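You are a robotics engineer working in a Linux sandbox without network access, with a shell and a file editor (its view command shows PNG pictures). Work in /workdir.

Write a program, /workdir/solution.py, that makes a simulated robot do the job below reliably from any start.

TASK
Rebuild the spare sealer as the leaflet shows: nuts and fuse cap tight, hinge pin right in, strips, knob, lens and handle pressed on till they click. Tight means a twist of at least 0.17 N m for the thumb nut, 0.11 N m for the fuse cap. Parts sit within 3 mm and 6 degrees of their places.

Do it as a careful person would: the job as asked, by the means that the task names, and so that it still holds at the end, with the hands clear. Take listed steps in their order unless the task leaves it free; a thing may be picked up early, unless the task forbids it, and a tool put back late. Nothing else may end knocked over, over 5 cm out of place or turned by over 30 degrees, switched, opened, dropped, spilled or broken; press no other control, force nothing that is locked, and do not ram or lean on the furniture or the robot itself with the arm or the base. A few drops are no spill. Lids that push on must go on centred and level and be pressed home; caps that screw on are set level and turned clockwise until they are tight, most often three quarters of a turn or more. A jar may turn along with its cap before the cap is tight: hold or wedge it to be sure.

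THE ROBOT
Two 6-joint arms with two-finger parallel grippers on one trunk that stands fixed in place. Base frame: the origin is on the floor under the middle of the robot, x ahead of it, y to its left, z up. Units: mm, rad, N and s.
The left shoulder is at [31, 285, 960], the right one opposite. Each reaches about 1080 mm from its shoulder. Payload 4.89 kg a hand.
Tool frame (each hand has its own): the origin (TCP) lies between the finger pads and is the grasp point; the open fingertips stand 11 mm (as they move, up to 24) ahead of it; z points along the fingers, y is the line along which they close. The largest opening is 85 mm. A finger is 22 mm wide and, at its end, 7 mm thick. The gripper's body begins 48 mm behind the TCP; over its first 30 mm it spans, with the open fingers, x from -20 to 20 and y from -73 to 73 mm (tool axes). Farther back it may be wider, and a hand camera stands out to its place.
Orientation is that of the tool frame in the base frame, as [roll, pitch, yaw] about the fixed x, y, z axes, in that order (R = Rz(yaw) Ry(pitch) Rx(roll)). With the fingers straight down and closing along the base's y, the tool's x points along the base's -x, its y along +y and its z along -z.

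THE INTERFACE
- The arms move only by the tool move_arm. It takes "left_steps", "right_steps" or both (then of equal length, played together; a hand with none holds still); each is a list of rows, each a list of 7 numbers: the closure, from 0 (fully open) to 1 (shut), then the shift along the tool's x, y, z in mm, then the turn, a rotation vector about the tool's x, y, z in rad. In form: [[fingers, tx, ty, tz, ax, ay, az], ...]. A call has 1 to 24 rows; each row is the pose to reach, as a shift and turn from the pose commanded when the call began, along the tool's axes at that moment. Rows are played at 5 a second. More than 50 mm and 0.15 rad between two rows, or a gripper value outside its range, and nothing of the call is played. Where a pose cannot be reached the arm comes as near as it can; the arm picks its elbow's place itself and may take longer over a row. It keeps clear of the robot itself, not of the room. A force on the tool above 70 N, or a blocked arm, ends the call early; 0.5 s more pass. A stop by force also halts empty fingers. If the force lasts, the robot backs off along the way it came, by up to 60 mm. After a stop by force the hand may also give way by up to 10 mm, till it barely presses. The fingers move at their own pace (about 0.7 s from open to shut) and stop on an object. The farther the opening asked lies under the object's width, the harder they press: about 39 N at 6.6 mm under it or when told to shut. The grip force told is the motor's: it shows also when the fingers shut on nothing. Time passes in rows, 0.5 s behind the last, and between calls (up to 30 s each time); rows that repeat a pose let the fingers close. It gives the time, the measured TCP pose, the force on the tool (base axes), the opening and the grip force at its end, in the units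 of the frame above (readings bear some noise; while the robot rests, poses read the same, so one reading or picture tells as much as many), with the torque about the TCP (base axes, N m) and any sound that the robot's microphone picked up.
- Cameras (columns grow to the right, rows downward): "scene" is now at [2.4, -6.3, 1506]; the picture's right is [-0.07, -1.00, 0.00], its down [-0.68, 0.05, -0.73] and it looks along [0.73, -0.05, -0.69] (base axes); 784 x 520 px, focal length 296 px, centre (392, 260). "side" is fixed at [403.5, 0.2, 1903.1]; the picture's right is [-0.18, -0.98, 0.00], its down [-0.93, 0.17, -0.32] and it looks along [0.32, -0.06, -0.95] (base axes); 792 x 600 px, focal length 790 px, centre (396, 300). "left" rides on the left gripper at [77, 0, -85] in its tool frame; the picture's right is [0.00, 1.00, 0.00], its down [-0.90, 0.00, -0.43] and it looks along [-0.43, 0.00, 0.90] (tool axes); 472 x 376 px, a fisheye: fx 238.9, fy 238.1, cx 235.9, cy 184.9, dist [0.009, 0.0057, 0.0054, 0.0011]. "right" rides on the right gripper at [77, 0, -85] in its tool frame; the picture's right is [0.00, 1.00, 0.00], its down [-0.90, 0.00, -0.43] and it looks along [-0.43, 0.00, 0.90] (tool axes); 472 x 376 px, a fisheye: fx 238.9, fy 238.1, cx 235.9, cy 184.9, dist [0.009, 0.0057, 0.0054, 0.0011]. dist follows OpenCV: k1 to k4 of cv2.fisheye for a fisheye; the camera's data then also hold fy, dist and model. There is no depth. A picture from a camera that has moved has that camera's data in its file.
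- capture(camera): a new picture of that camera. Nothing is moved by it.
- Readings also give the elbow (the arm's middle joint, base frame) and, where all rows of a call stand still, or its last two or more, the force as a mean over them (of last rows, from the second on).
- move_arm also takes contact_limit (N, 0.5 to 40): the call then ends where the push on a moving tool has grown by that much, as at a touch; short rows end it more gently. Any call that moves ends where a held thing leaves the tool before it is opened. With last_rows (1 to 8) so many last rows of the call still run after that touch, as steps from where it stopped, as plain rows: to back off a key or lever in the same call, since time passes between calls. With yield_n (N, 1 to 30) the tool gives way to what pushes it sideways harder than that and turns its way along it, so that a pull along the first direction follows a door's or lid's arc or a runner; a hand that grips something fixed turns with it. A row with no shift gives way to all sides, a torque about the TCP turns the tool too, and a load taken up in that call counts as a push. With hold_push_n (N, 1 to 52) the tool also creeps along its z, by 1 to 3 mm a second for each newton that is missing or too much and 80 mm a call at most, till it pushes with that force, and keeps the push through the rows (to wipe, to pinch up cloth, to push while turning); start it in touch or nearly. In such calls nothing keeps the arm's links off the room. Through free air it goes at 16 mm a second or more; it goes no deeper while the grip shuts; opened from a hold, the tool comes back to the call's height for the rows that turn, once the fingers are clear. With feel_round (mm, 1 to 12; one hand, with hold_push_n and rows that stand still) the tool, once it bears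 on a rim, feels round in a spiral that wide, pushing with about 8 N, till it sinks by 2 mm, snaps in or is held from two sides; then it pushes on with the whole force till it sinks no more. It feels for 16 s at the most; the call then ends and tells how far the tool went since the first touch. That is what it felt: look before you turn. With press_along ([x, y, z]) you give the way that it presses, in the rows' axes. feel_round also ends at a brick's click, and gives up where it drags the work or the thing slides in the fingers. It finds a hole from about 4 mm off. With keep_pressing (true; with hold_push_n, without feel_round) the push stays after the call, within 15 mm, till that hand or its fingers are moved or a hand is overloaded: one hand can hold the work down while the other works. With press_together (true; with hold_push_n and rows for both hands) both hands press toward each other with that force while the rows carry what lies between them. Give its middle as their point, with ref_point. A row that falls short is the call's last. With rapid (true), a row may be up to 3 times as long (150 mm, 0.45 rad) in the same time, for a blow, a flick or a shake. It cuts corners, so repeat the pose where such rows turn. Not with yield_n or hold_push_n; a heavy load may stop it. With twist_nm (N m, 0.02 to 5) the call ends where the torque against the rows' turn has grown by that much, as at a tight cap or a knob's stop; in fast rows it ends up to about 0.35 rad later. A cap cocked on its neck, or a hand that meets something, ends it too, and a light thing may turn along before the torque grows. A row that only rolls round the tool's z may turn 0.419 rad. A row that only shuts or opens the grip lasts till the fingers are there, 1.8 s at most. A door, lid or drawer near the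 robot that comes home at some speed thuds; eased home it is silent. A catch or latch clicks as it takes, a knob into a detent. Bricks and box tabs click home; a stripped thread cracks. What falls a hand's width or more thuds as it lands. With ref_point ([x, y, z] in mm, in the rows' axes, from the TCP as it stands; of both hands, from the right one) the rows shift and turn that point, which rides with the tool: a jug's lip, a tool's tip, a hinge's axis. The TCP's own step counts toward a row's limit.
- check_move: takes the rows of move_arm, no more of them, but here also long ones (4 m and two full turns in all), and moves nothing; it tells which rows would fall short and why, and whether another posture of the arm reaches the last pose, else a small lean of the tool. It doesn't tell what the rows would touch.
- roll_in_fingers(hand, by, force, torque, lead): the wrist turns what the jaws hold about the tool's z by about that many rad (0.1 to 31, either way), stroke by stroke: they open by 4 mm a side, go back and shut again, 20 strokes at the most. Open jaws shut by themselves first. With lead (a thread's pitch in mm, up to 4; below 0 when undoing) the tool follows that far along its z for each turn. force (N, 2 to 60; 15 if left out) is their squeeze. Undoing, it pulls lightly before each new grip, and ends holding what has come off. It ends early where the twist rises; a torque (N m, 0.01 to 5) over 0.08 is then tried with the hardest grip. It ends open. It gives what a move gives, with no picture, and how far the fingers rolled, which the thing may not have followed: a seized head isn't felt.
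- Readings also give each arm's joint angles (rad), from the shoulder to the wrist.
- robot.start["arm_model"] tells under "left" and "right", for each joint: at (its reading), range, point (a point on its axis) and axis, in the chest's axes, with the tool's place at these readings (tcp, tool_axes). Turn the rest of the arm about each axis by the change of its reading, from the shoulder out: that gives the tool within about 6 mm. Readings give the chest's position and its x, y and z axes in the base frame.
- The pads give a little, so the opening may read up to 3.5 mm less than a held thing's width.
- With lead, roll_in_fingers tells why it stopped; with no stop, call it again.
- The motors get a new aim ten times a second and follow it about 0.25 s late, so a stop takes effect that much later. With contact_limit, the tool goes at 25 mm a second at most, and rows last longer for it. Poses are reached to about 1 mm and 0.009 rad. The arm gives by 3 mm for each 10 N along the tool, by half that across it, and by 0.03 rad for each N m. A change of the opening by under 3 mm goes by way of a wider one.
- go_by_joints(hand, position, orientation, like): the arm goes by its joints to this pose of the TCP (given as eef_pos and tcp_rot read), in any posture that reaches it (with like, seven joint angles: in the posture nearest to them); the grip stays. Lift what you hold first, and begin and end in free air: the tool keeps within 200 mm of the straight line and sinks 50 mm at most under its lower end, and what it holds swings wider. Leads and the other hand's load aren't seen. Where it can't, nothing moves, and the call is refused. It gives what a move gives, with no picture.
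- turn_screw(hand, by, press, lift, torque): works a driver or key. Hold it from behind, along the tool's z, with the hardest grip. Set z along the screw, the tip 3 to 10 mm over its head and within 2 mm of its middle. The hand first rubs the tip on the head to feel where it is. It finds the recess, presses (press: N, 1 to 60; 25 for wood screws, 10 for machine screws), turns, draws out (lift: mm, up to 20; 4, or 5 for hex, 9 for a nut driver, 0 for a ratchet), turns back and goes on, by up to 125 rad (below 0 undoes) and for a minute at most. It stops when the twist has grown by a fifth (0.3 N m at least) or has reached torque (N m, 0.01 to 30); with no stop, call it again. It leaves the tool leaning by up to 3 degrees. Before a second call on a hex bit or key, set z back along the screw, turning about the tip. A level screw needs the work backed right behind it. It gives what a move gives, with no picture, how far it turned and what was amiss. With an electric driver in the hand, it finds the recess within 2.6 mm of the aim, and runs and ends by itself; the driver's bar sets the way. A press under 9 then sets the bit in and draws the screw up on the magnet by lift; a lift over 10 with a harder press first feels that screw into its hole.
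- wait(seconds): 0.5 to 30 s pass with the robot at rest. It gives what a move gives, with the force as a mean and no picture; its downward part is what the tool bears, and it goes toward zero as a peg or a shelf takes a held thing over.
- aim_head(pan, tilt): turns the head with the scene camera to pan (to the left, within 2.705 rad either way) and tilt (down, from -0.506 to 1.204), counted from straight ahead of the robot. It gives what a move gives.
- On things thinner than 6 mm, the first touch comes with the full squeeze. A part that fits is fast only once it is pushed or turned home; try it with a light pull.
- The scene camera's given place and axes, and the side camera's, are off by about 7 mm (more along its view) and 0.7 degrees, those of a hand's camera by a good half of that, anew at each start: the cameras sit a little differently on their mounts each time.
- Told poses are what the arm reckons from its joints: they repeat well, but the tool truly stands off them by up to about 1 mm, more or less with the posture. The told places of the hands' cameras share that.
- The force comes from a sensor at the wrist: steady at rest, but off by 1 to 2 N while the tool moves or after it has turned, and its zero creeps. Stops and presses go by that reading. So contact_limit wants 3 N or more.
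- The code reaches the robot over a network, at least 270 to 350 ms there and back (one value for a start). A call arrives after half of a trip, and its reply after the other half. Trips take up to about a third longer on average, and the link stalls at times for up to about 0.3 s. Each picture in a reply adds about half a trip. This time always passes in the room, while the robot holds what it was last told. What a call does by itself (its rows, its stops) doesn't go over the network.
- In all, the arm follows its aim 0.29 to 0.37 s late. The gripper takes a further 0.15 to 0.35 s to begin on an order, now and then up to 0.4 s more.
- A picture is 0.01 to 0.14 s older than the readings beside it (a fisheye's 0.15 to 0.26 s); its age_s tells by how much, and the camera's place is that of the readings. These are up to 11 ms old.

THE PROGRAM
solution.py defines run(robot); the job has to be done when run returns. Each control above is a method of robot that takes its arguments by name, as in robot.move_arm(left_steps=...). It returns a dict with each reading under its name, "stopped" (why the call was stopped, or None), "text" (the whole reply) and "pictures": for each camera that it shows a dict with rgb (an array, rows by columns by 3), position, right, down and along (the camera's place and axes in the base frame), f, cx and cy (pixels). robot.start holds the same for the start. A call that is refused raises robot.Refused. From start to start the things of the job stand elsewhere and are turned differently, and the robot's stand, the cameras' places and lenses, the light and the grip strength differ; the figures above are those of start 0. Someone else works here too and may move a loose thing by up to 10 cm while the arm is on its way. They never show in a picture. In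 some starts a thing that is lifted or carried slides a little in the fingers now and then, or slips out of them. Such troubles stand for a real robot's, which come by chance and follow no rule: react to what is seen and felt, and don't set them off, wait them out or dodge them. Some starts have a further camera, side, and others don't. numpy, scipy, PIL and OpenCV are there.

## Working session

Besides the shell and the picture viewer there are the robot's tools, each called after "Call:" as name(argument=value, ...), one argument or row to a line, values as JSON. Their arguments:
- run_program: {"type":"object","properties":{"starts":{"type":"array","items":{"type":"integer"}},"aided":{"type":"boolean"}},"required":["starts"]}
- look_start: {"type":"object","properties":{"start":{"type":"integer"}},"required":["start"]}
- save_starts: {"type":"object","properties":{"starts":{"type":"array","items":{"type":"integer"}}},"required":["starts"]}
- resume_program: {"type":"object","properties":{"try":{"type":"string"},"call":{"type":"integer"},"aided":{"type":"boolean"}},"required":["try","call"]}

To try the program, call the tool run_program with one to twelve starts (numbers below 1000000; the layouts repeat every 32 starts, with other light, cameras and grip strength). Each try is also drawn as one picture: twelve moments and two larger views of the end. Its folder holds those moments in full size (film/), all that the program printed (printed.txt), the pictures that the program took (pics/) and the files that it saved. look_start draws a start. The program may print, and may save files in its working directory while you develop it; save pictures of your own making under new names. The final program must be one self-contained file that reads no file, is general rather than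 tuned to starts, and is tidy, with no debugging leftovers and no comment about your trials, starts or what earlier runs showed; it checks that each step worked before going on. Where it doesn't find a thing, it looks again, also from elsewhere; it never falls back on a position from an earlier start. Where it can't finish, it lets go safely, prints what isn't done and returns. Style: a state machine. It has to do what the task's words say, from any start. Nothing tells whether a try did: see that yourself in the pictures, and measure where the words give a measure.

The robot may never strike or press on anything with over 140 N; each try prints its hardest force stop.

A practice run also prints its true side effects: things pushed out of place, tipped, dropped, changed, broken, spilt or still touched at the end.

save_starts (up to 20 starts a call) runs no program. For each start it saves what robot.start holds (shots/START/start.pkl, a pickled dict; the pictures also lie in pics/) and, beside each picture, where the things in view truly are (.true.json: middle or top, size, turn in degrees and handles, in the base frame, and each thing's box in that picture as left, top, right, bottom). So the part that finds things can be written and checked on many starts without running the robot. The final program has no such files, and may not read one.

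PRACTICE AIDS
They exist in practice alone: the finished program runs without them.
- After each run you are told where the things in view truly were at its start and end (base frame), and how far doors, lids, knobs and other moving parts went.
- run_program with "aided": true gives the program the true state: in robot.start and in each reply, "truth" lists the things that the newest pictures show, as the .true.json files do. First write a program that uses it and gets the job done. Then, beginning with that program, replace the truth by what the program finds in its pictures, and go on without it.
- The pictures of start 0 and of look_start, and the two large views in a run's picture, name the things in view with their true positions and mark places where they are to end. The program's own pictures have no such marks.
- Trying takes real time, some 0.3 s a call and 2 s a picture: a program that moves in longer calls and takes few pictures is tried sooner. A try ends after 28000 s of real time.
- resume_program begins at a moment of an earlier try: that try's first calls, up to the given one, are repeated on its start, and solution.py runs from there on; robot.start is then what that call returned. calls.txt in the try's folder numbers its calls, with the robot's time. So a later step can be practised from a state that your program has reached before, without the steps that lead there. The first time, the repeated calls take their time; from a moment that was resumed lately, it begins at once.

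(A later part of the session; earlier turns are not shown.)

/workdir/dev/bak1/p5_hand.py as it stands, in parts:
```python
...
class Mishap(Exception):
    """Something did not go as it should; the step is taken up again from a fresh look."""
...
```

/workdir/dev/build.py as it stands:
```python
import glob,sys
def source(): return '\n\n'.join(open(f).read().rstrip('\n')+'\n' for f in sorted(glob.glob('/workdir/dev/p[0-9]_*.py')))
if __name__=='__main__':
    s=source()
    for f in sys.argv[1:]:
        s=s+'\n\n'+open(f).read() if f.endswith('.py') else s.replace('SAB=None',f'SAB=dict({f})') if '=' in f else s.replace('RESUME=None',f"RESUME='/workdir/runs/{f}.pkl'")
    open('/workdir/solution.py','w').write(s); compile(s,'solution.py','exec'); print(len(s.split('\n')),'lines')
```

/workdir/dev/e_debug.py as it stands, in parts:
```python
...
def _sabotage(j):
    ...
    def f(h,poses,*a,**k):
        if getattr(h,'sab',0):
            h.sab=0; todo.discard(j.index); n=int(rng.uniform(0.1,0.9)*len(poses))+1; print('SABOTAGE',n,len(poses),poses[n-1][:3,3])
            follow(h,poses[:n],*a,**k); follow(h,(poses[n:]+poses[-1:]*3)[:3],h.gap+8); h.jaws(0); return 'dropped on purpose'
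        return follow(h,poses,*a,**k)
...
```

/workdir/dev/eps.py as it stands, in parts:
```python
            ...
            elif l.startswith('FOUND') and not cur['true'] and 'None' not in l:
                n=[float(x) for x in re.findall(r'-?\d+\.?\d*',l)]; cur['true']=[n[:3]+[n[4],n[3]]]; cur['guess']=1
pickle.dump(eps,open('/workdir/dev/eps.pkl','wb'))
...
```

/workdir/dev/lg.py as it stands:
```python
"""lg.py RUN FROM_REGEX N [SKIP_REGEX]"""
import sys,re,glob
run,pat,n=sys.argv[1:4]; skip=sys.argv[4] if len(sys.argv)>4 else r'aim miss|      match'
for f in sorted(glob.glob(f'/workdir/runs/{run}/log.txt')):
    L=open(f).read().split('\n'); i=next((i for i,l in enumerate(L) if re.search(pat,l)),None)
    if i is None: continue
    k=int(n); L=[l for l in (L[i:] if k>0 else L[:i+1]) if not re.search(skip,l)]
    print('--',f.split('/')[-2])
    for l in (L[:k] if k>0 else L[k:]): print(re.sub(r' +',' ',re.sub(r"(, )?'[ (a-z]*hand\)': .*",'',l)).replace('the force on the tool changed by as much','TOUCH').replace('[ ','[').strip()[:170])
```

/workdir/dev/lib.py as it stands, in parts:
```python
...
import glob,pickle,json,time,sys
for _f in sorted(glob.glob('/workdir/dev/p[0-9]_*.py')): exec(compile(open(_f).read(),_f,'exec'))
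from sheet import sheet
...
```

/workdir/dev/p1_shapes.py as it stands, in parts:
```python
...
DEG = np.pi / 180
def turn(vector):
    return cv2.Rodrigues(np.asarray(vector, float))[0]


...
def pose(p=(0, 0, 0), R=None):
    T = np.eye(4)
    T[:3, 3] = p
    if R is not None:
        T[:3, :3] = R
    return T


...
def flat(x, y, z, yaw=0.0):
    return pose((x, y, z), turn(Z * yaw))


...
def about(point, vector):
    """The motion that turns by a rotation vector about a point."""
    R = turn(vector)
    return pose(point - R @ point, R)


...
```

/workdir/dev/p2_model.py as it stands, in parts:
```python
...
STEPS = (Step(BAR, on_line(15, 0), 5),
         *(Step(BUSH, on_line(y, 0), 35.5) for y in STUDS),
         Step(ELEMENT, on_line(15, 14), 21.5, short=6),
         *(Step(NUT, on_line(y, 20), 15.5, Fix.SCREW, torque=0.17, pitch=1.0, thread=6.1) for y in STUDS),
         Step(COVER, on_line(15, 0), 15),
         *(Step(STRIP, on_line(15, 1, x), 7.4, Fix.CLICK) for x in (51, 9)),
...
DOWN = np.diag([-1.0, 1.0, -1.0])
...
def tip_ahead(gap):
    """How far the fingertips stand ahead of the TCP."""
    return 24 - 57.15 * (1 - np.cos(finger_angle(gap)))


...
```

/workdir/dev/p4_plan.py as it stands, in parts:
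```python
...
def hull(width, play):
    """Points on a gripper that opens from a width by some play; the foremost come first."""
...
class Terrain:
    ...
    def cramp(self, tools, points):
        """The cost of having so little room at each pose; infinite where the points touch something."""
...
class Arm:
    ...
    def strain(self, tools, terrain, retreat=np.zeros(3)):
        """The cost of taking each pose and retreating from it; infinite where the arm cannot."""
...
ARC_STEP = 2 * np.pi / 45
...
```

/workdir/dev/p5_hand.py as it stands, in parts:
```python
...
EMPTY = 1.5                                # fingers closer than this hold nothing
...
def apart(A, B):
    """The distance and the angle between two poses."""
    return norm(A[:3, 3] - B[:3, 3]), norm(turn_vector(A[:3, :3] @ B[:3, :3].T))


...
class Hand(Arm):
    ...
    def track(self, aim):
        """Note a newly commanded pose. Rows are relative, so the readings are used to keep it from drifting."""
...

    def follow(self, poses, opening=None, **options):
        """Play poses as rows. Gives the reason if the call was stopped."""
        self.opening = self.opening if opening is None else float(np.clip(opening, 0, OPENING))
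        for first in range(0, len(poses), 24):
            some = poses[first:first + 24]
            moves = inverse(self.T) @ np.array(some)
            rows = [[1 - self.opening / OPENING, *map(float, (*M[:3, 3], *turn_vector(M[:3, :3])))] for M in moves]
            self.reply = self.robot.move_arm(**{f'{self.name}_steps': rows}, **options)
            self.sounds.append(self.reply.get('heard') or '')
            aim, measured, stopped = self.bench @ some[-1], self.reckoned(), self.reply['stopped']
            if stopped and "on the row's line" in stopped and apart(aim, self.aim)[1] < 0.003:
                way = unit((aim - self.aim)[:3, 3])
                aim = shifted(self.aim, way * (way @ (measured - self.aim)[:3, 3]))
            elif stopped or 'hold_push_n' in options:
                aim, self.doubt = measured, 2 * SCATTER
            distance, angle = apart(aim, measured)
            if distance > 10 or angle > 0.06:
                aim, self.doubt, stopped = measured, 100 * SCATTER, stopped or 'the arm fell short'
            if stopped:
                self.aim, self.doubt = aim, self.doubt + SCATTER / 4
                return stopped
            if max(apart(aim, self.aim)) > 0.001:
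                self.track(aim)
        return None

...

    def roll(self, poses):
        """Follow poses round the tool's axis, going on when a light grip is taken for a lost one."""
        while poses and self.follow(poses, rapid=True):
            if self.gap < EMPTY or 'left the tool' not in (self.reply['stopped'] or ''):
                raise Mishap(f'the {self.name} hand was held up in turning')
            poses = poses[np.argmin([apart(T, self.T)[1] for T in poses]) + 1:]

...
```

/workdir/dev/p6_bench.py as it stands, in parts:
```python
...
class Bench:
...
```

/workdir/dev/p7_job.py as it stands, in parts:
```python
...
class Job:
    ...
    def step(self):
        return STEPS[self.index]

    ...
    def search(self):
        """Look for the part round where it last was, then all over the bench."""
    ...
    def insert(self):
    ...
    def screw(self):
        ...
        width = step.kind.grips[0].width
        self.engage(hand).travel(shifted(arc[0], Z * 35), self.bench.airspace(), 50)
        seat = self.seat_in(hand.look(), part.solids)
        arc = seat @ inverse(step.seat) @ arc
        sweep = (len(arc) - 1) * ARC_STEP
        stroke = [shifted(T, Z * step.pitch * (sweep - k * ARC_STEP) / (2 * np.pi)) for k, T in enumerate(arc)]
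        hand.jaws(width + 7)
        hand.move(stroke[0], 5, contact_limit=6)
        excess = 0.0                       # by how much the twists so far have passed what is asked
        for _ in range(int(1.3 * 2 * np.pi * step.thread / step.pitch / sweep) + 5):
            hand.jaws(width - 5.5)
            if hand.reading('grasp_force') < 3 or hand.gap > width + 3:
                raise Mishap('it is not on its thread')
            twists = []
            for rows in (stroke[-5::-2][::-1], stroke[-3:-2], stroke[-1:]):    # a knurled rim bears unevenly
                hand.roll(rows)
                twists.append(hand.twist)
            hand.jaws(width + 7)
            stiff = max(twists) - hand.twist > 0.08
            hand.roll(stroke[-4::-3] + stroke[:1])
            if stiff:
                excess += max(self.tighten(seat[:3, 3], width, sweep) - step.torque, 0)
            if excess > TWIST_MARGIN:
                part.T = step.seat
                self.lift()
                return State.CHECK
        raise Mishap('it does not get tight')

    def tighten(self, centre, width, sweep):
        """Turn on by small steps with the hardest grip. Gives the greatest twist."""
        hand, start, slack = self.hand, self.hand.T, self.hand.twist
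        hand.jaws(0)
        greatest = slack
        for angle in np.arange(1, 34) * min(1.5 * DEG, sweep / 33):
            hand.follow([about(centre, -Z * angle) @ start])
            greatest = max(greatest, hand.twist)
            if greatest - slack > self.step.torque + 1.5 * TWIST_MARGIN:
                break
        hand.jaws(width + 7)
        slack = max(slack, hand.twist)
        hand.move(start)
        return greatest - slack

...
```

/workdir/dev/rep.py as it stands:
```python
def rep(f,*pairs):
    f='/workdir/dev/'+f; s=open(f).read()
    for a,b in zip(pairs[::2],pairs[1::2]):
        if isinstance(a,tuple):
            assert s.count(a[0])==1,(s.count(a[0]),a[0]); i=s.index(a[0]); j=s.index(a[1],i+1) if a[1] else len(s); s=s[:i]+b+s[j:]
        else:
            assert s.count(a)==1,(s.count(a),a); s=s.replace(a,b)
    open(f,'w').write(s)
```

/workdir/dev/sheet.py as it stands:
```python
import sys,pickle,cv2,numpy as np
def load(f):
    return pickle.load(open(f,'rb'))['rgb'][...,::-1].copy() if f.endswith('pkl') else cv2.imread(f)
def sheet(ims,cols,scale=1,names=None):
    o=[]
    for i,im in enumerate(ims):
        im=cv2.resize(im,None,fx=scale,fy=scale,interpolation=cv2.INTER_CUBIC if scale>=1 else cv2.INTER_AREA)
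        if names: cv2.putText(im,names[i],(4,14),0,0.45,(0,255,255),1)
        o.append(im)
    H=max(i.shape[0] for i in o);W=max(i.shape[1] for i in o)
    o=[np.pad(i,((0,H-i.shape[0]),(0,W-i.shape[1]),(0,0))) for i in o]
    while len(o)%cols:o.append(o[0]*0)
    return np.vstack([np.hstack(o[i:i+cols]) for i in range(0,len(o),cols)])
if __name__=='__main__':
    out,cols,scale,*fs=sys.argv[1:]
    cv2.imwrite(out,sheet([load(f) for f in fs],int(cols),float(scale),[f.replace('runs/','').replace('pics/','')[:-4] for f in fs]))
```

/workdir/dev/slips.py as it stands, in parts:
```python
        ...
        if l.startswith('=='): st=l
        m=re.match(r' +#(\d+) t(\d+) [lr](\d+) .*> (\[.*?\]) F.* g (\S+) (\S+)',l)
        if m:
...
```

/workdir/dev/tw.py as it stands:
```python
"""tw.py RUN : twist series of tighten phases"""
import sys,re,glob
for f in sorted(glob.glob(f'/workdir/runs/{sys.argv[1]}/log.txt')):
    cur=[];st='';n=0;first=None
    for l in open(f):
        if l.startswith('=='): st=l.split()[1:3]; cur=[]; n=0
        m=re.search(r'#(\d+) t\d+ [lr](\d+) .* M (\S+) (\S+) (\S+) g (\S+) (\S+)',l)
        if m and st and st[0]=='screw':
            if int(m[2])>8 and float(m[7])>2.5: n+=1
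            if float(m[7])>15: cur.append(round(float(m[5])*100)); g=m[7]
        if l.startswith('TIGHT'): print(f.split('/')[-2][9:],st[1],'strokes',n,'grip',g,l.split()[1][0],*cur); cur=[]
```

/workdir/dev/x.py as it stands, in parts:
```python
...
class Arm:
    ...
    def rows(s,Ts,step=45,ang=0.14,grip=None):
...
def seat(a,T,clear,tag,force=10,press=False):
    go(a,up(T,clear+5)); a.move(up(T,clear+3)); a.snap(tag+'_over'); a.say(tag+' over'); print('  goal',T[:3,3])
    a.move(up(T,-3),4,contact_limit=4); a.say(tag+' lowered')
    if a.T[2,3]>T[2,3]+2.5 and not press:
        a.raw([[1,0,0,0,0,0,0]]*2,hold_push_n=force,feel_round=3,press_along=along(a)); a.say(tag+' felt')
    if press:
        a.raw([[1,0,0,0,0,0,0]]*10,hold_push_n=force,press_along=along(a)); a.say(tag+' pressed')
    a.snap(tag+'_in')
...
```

```bash
cd /workdir && cat > /tmp/b2.py <<'E'
import sys; sys.path.insert(0,'/workdir/dev')
from lib import *
import re
for f in sorted(glob.glob('/workdir/runs/01[3-9]*/log.txt')):
    st=None; out=[]; g=0
    for l in open(f):
        if l.startswith('=='):
            if out and (len(out)>2 or out[-1]>7): print(f.split('/')[-2][1:].replace('_start','s'),f'g{g:.0f}',*out,end='; ')
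            out=[]; st=l.split()[1:3]
        if st==['insert','3']:
            if l.startswith('OVER'):
                z=round(float(re.findall(r'-?\d+\.?\d*',l)[2]))
                if not out or out[-1]!=z: out.append(z)
            m=re.search(r' g (\S+) (\S+)',l)
            if m and float(m[2])>5: g=float(m[2])
E
python3 /tmp/b2.py; echo; cat > /tmp/b3.py <<'E'
import sys; sys.path.insert(0,'/workdir/dev')
from lib import *
for B in [flat(863.3,y,740) for y in(-210,-160,-110,-60,-10,40,190)]+[flat(745,-476.5,740,-np.pi/4),flat(724,498,740,np.pi/4)]:
    arms=[Arm('left',B),Arm('right',B)]; s=str(B[1,3])
    for i in(4,5,13):
        b=Bench(flat(140,0,0))
        for p,st in list(zip(b.parts,STEPS))[:i]: p.T=st.seat
        terrain=b.terrain(); step=STEPS[i]; grip=step.kind.grips[0]; s+=f' | {i}'
        for arm in arms:
            c=[]
            for pitch in np.array([0,5,-5,10,-10,18,-18])*DEG:
                R=turn(Y*pitch)@DOWN; hold=pose(Z*max(grip.up[1]-16,1.5)-tip_ahead(grip.width)*R[:,2],R)
                tools=np.array([step.seat@flat(0,0,0,-k*ARC_STEP)@hold for k in range(45)])
                able=np.isfinite(terrain.cramp(tools,hull(grip.width,7)))&np.isfinite(arm.strain(tools,terrain,Z*35))
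                c.append(max([np.roll(able,-f).argmin() for f in np.flatnonzero(able&~np.roll(able,1))],default=0))
            s+=f' {arm.name[0]}'+','.join(map(str,[c[0],max(c[1:3]),max(c[3:5]),max(c[5:])]))
    print(s)
E
python3 /tmp/b3.py
```

```text
14s3 g34 25 13 5; 14s5 g42 25 10 5; 15s18 g19 25 15 5; 15s20 g22 26 23 3; 16s25 g41 26 18 4; 16s29 g41 25 14 2; 16s30 g40 25 22 5; 17s26 g28 26 23 2; 19s104 g41 26 12 4; 19s112 g14 26 23 4; 19s114 g32 26 8 4; 19s115 g38 25 11 4; 
-210.0 | 4 l0,0,0,12 r41,27,25,23 | 5 l0,0,0,0 r41,41,41,18 | 13 l0,0,0,3 r41,41,42,42
-160.0 | 4 l0,0,11,16 r0,16,19,20 | 5 l0,0,0,0 r42,42,42,17 | 13 l0,0,0,14 r41,41,41,41
-110.0 | 4 l0,15,19,21 r0,0,11,16 | 5 l0,0,0,0 r41,41,41,15 | 13 l0,8,16,19 r42,42,42,39
-60.0 | 4 l42,28,24,24 r0,0,0,11 | 5 l0,0,0,0 r41,41,35,14 | 13 l41,27,25,23 r41,41,41,33
-10.0 | 4 l41,41,31,27 r0,0,0,0 | 5 l0,0,0,5 r41,40,29,12 | 13 l42,42,32,28 r42,42,36,29
40.0 | 4 l41,41,37,29 r0,0,0,0 | 5 l0,0,0,11 r41,25,23,10 | 13 l41,41,41,32 r41,33,27,25
190.0 | 4 l42,42,42,36 r0,0,0,0 | 5 l42,30,26,16 r0,0,0,6 | 13 l41,41,41,41 r0,0,0,9
-476.5 | 4 l0,0,0,0 r41,41,41,41 | 5 l0,0,0,0 r41,41,42,24 | 13 l0,0,0,0 r41,41,41,41
498.0 | 4 l42,42,42,42 r0,0,0,0 | 5 l41,41,41,25 r0,0,0,0 | 13 l42,42,42,42 r0,0,0,0
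```

```bash
cd /workdir && python3 dev/tw.py '019_start104' | sed -n '1,3p;7p;14,16p' | cut -d' ' -f7-; python3 dev/tw.py '019_start11[24]' | grep '^11. 4' | cut -d' ' -f7-;  python3 dev/lg.py 019_start104 'TIGHT 13' 1 >/dev/null; grep -n 'TIGHT 13' runs/019_start104/log.txt | head -1 | cut -d: -f1 | xargs -I{} awk 'NR>={}-42 && (NR<={}-30 || NR>={}-3) && NR<={}' runs/019_start104/log.txt | sed 's/  */ /g' | cut -c1-120
```

```text
3 3 -18 -21 -24 1 -17 -21 -24 1 4 1 2 1 3 3 3 2 -1 2 1 0 1 0 1 -2 -3 -1 -1 -5 -5 -5 -6 -7 -5 -5 -8 -7 -9 -8 -8 -7 -8
8 4 -18 -20 -23 5 3 3 3 5 5 7 5 2 3 2 2 0 0 0 1 -1 -2 -2 -2 -3 -1 -3 -3 -4 -3 -5 -4 -5 -7 -4 -6 -8 -7
1 1 -18 -22 -26 7 9 5 7 6 5 6 6 6 5 -1 1 1 2 0 1 1 -2 0 -1 -2 -3 -2 -2 -3 -4 -4 -5 -5 -5 -5 -6 -6 -6
1 9 -17 -21 -21 7 -18 -20 -25 7 11 10 9 8 10 9 8 8 8 5 6 6 5 3 4 2 4 3 3 2 4 2 0 2 -1 0 1 -3 -3 -3 -2 -3 -5
1 -20 -23 -22 4 -16 -21 -24 6 -21 -22 -22 4 -18 -23 -26 10 12 12 11 12 11 10 10 8 9 9 9 9 8 8 7 5 5 5 5 4 4 2 3 -1 -1 -3 -3 -2 -3 -6 -5 -5 -6
8 10 -19 -21 -25 6 9 8 9 9 6 7 5 7 4 5 5 5 4 4 3 2 3 1 1 3 0 0 -1 -2 -2 -2 -3 -4 -5 -5 -6 -7 -6
3 10 -9 -4 -12 1 1 1 -4 8 17 34
2 -4 -4 -8 -6 6 13 12 13 15 15 21 18 23 21 21 19 23 28
5 -3 -2 2 1 2 1 4 2 4 4 0 2 0 1 0 3 1 3 1 1 2 1 0 -4 2 0 3 2 3 -2 1 -2 -4 -2
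2 -6 -5 7 -8 -6 -6 -7 -10 -3 11 15 12 21 20 21 23 19 19 28
 #442 t747 r1 > [ 29.6 134.4 95.4] F -16.7 2.9 0.4 M 0.29 0.58 0.07 g 23.2 24.6 
 #443 t749 r6 > [ 28.9 135.9 95. ] F -16.5 3.3 4.3 M -0.17 0.14 -0.18 g 22.9 24.4 
 #444 t750 r1 > [ 29.1 136. 95. ] F -16.5 2.1 6.1 M -0.03 0.05 -0.2 g 23.2 24.1 
 #445 t752 r1 > [ 29.3 136.1 94.9] F -16.8 -0.1 5.5 M -0.05 0.16 -0.25 g 23.2 24.5 
 #446 t754 r1 > [ 29.3 136.1 94.9] F -2.5 1.4 4.2 M -0.13 -0.3 -0.27 g 32.0 0.0 
 #447 t756 r6 > [ 33.9 132.3 95.6] F -2.8 1.4 0.0 M 0.04 0.19 -0.02 g 32.4 1.5 
 #448 t758 r1 > [ 29.7 132.7 96. ] F -21.4 -1.3 2.6 M 0.09 0.52 0.07 g 23.2 43.9 
 #449 t759 r1 > [ 29.6 132.7 96. ] F -18.7 -0.7 3.7 M -0.01 0.49 0.11 g 23.2 43.9 
 #450 t760 r1 > [ 29.5 132.7 96. ] F -18.9 -0.8 3.4 M -0.03 0.5 0.1 g 23.2 43.8 
 #451 t761 r1 > [ 29.5 132.7 96. ] F -18.8 -1.7 3.8 M 0.08 0.56 0.09 g 23.2 43.7 
 #452 t762 r1 > [ 29.4 132.7 96. ] F -18.2 -1.1 4.0 M 0.02 0.62 0.08 g 23.2 44.2 
 #453 t763 r1 > [ 29.3 132.8 96. ] F -24.6 -2.5 4.5 M 0.0 0.42 0.1 g 23.2 44.2 
 #454 t765 r1 > [ 29.2 132.8 95.9] F -21.6 -1.3 4.3 M -0.01 0.58 0.09 g 23.2 44.0 
 #481 t797 r1 > [ 27.8 134.2 95.2] F -25.3 -0.5 4.6 M -0.07 0.44 -0.05 g 22.9 44.1 
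 #482 t799 r1 > [ 27.7 134.3 95.2] F -0.6 0.7 1.4 M -0.1 -0.07 -0.1 g 32.0 0.0 
 #483 t802 r7 > [ 34.7 134. 95.1] F -9.3 3.9 0.2 M 0.18 0.29 -0.02 g 33.1 5.1 
TIGHT 13
```

```bash
cd /workdir/dev && python3 - <<'E'
from rep import rep
rep('p5_hand.py',
'''    def follow(self, poses, opening=None, **options):
        """Play poses as rows. Gives the reason if the call was stopped."""
''','''    def follow(self, poses, opening=None, free=True, **options):
        """Play poses as rows; a hand that grips something fixed is not free. Gives the reason if it was stopped."""
''',
"            if max(apart(aim, self.aim)) > 0.001:\n                self.track(aim)\n",
"            if free and max(apart(aim, self.aim)) > 0.001:\n                self.track(aim)\n            else:\n                self.aim = aim\n",
'''    def roll(self, poses):
''','''    def roll(self, poses, free=False):
''',
"        while poses and self.follow(poses, rapid=True):","        while poses and self.follow(poses, free=free, rapid=True):")
rep('p7_job.py',
"""        excess = 0.0                       # by how much the twists so far have passed what is asked
""","""        excess = 0.0                       # by how much the twists so far have passed what is asked
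        creep = None                       # of the sensor's zero along a stroke
""",
"""            stiff = max(twists) - hand.twist > 0.08
            hand.roll(stroke[-4::-3] + stroke[:1])
""","""            creep = np.subtract(twists, twists[-1]) if creep is None else creep
            stiff = max(twists - creep) - hand.twist > 0.08
            hand.roll(stroke[-4::-3] + stroke[:1], free=True)
""",
"            hand.follow([about(centre, -Z * angle) @ start])\n","            hand.follow([about(centre, -Z * angle) @ start], free=False)\n")
rep('e_debug.py',"follow(h,(poses[n:]+poses[-1:]*3)[:3],h.gap+8)","follow(h,(poses[n:]+poses[-1:]*3)[:3] if apart(h.T,poses[n-1])[0]<5 else [h.T],h.gap+8)")
E
cd /workdir; python3 dev/lg.py 019_start105 'did not get it' -12 | cut -c1-150; python3 dev/lg.py 019_start105 'did not get it' 9 | grep capt;  python3 dev/lg.py 019_start120 'did not get it' -12 | cut -c1-150;python3 dev/lg.py 019_start120 'did not get it' 9 | grep capt; grep -h 'held up in turning' -B3 runs/01[3-9]*/log.txt | cut -c1-200 | head -12
```

```text
-- 019_start105
#125 t272 r13 > [23.8 -49.9 142.9] F 0.1 -0.2 -0.6 M 0.01 0.05 0.02 g 85.0 0.1
#126 capture right [[31.5, 16.5, 66.7, -90, 0]]
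CHECK 4 [0.73 0.22] 0.87 3.76
== plan 4 thumb nut t272.1 call126 cpu34
PLAN r1 hold [-1.76 0. 26.38] pitch -7 part [0.07 -213.24 0. 0. 0. -0.01]
== pick 4 thumb nut t272.1 call126 cpu35
#127 t278 r10 > [-0.1 -215.3 95.4] F 0.0 0.0 -0.2 M 0.0 -0.01 0.01 g 60.5 0.0
#128 capture right [[0.5, -212.6, 5.7, 129, 0], [40.8, -275.5, 5.7, -77, 0]]
#129 t280 r1 > [-0.1 -215.1 95.5] F 0.0 0.1 0.1 M -0.02 -0.02 0.0 g 37.1 0.1
#130 t284 r16 conta5 > [-0.2 -215.3 26. ] F 0.2 -0.9 0.3 M 0.14 0.03 0.01 g 37.1 0.1
#131 t286 r1 > [-0.2 -215.3 25.9] F 0.3 -0.3 0.1 M 0.06 0.04 0.01 g 0.0 24.9
thumb nut: the fingers did not get it
#135 capture right [[-41.9, -240.9, 5.7, 125, 0], [40.8, -275.5, 5.7, -77, 0]]
-- 019_start120
CHECK 4 [0.55 0.14] 0.85 3.3
== plan 4 thumb nut t333.6 call135 cpu35
PLAN r2 hold [-6.31 0. 28.24] pitch -23 part [-102.12 -322.06 0. 0. 0. -0.01]
== pick 4 thumb nut t333.6 call135 cpu36
#136 t342 l24 > [-525.7 730.6 382.4] F 0.2 -0.6 0.2 M 0.09 0.05 0.0 g 85.2 0.0
#137 t343 l3 > [-543.1 758.8 391.4] F 0.2 0.3 0.0 M -0.06 0.05 0.01 g 85.2 0.0
#138 t349 r19 > [-109. -323. 71.6] F -1.0 -0.2 0.0 M 0.01 -0.17 0.05 g 59.5 0.0
#139 capture right [[-52.0, -242.7, 6.1, 35, 0], [-103.8, -321.9, 6.1, 158, 0]]
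#140 t351 r1 > [-108.2 -323. 71.7] F -0.6 -0.1 0.2 M 0.0 -0.1 0.05 g 36.8 0.1
#141 t355 r11 conta5 > [-108. -323.1 28.2] F -0.3 0.0 0.3 M 0.01 -0.03 0.0 g 36.8 0.2
#142 t357 r1 > [-108.2 -323.1 28.1] F 0.2 -0.2 -0.1 M 0.04 0.02 0.03 g 0.0 33.2
thumb nut: the fingers did not get it
#146 capture right [[-52.0, -242.7, 6.1, 35, 0], [-90.6, -378.8, 6.1, 156, 0]]
```

```bash
cd /workdir/dev && python3 - <<'E'
from rep import rep
rep('p5_hand.py',
("        while poses and self.follow(poses, free=free, rapid=True):","            poses = poses[np.argmin"),
"""        while poses and (stopped := self.follow(poses, free=free, rapid=True)):
            if self.gap < EMPTY or 'left the tool' not in stopped:
                raise Mishap(f'the {self.name} hand was held up in turning: {stopped}')
""")
E
cd /workdir && python3 dev/build.py dev/e_debug.py "drop=(1,2,4,5,9,10,11,12,13,14),patience=9,until=3600,last=14" && python3 -c "import solution"
```

```text
2523 lines
```

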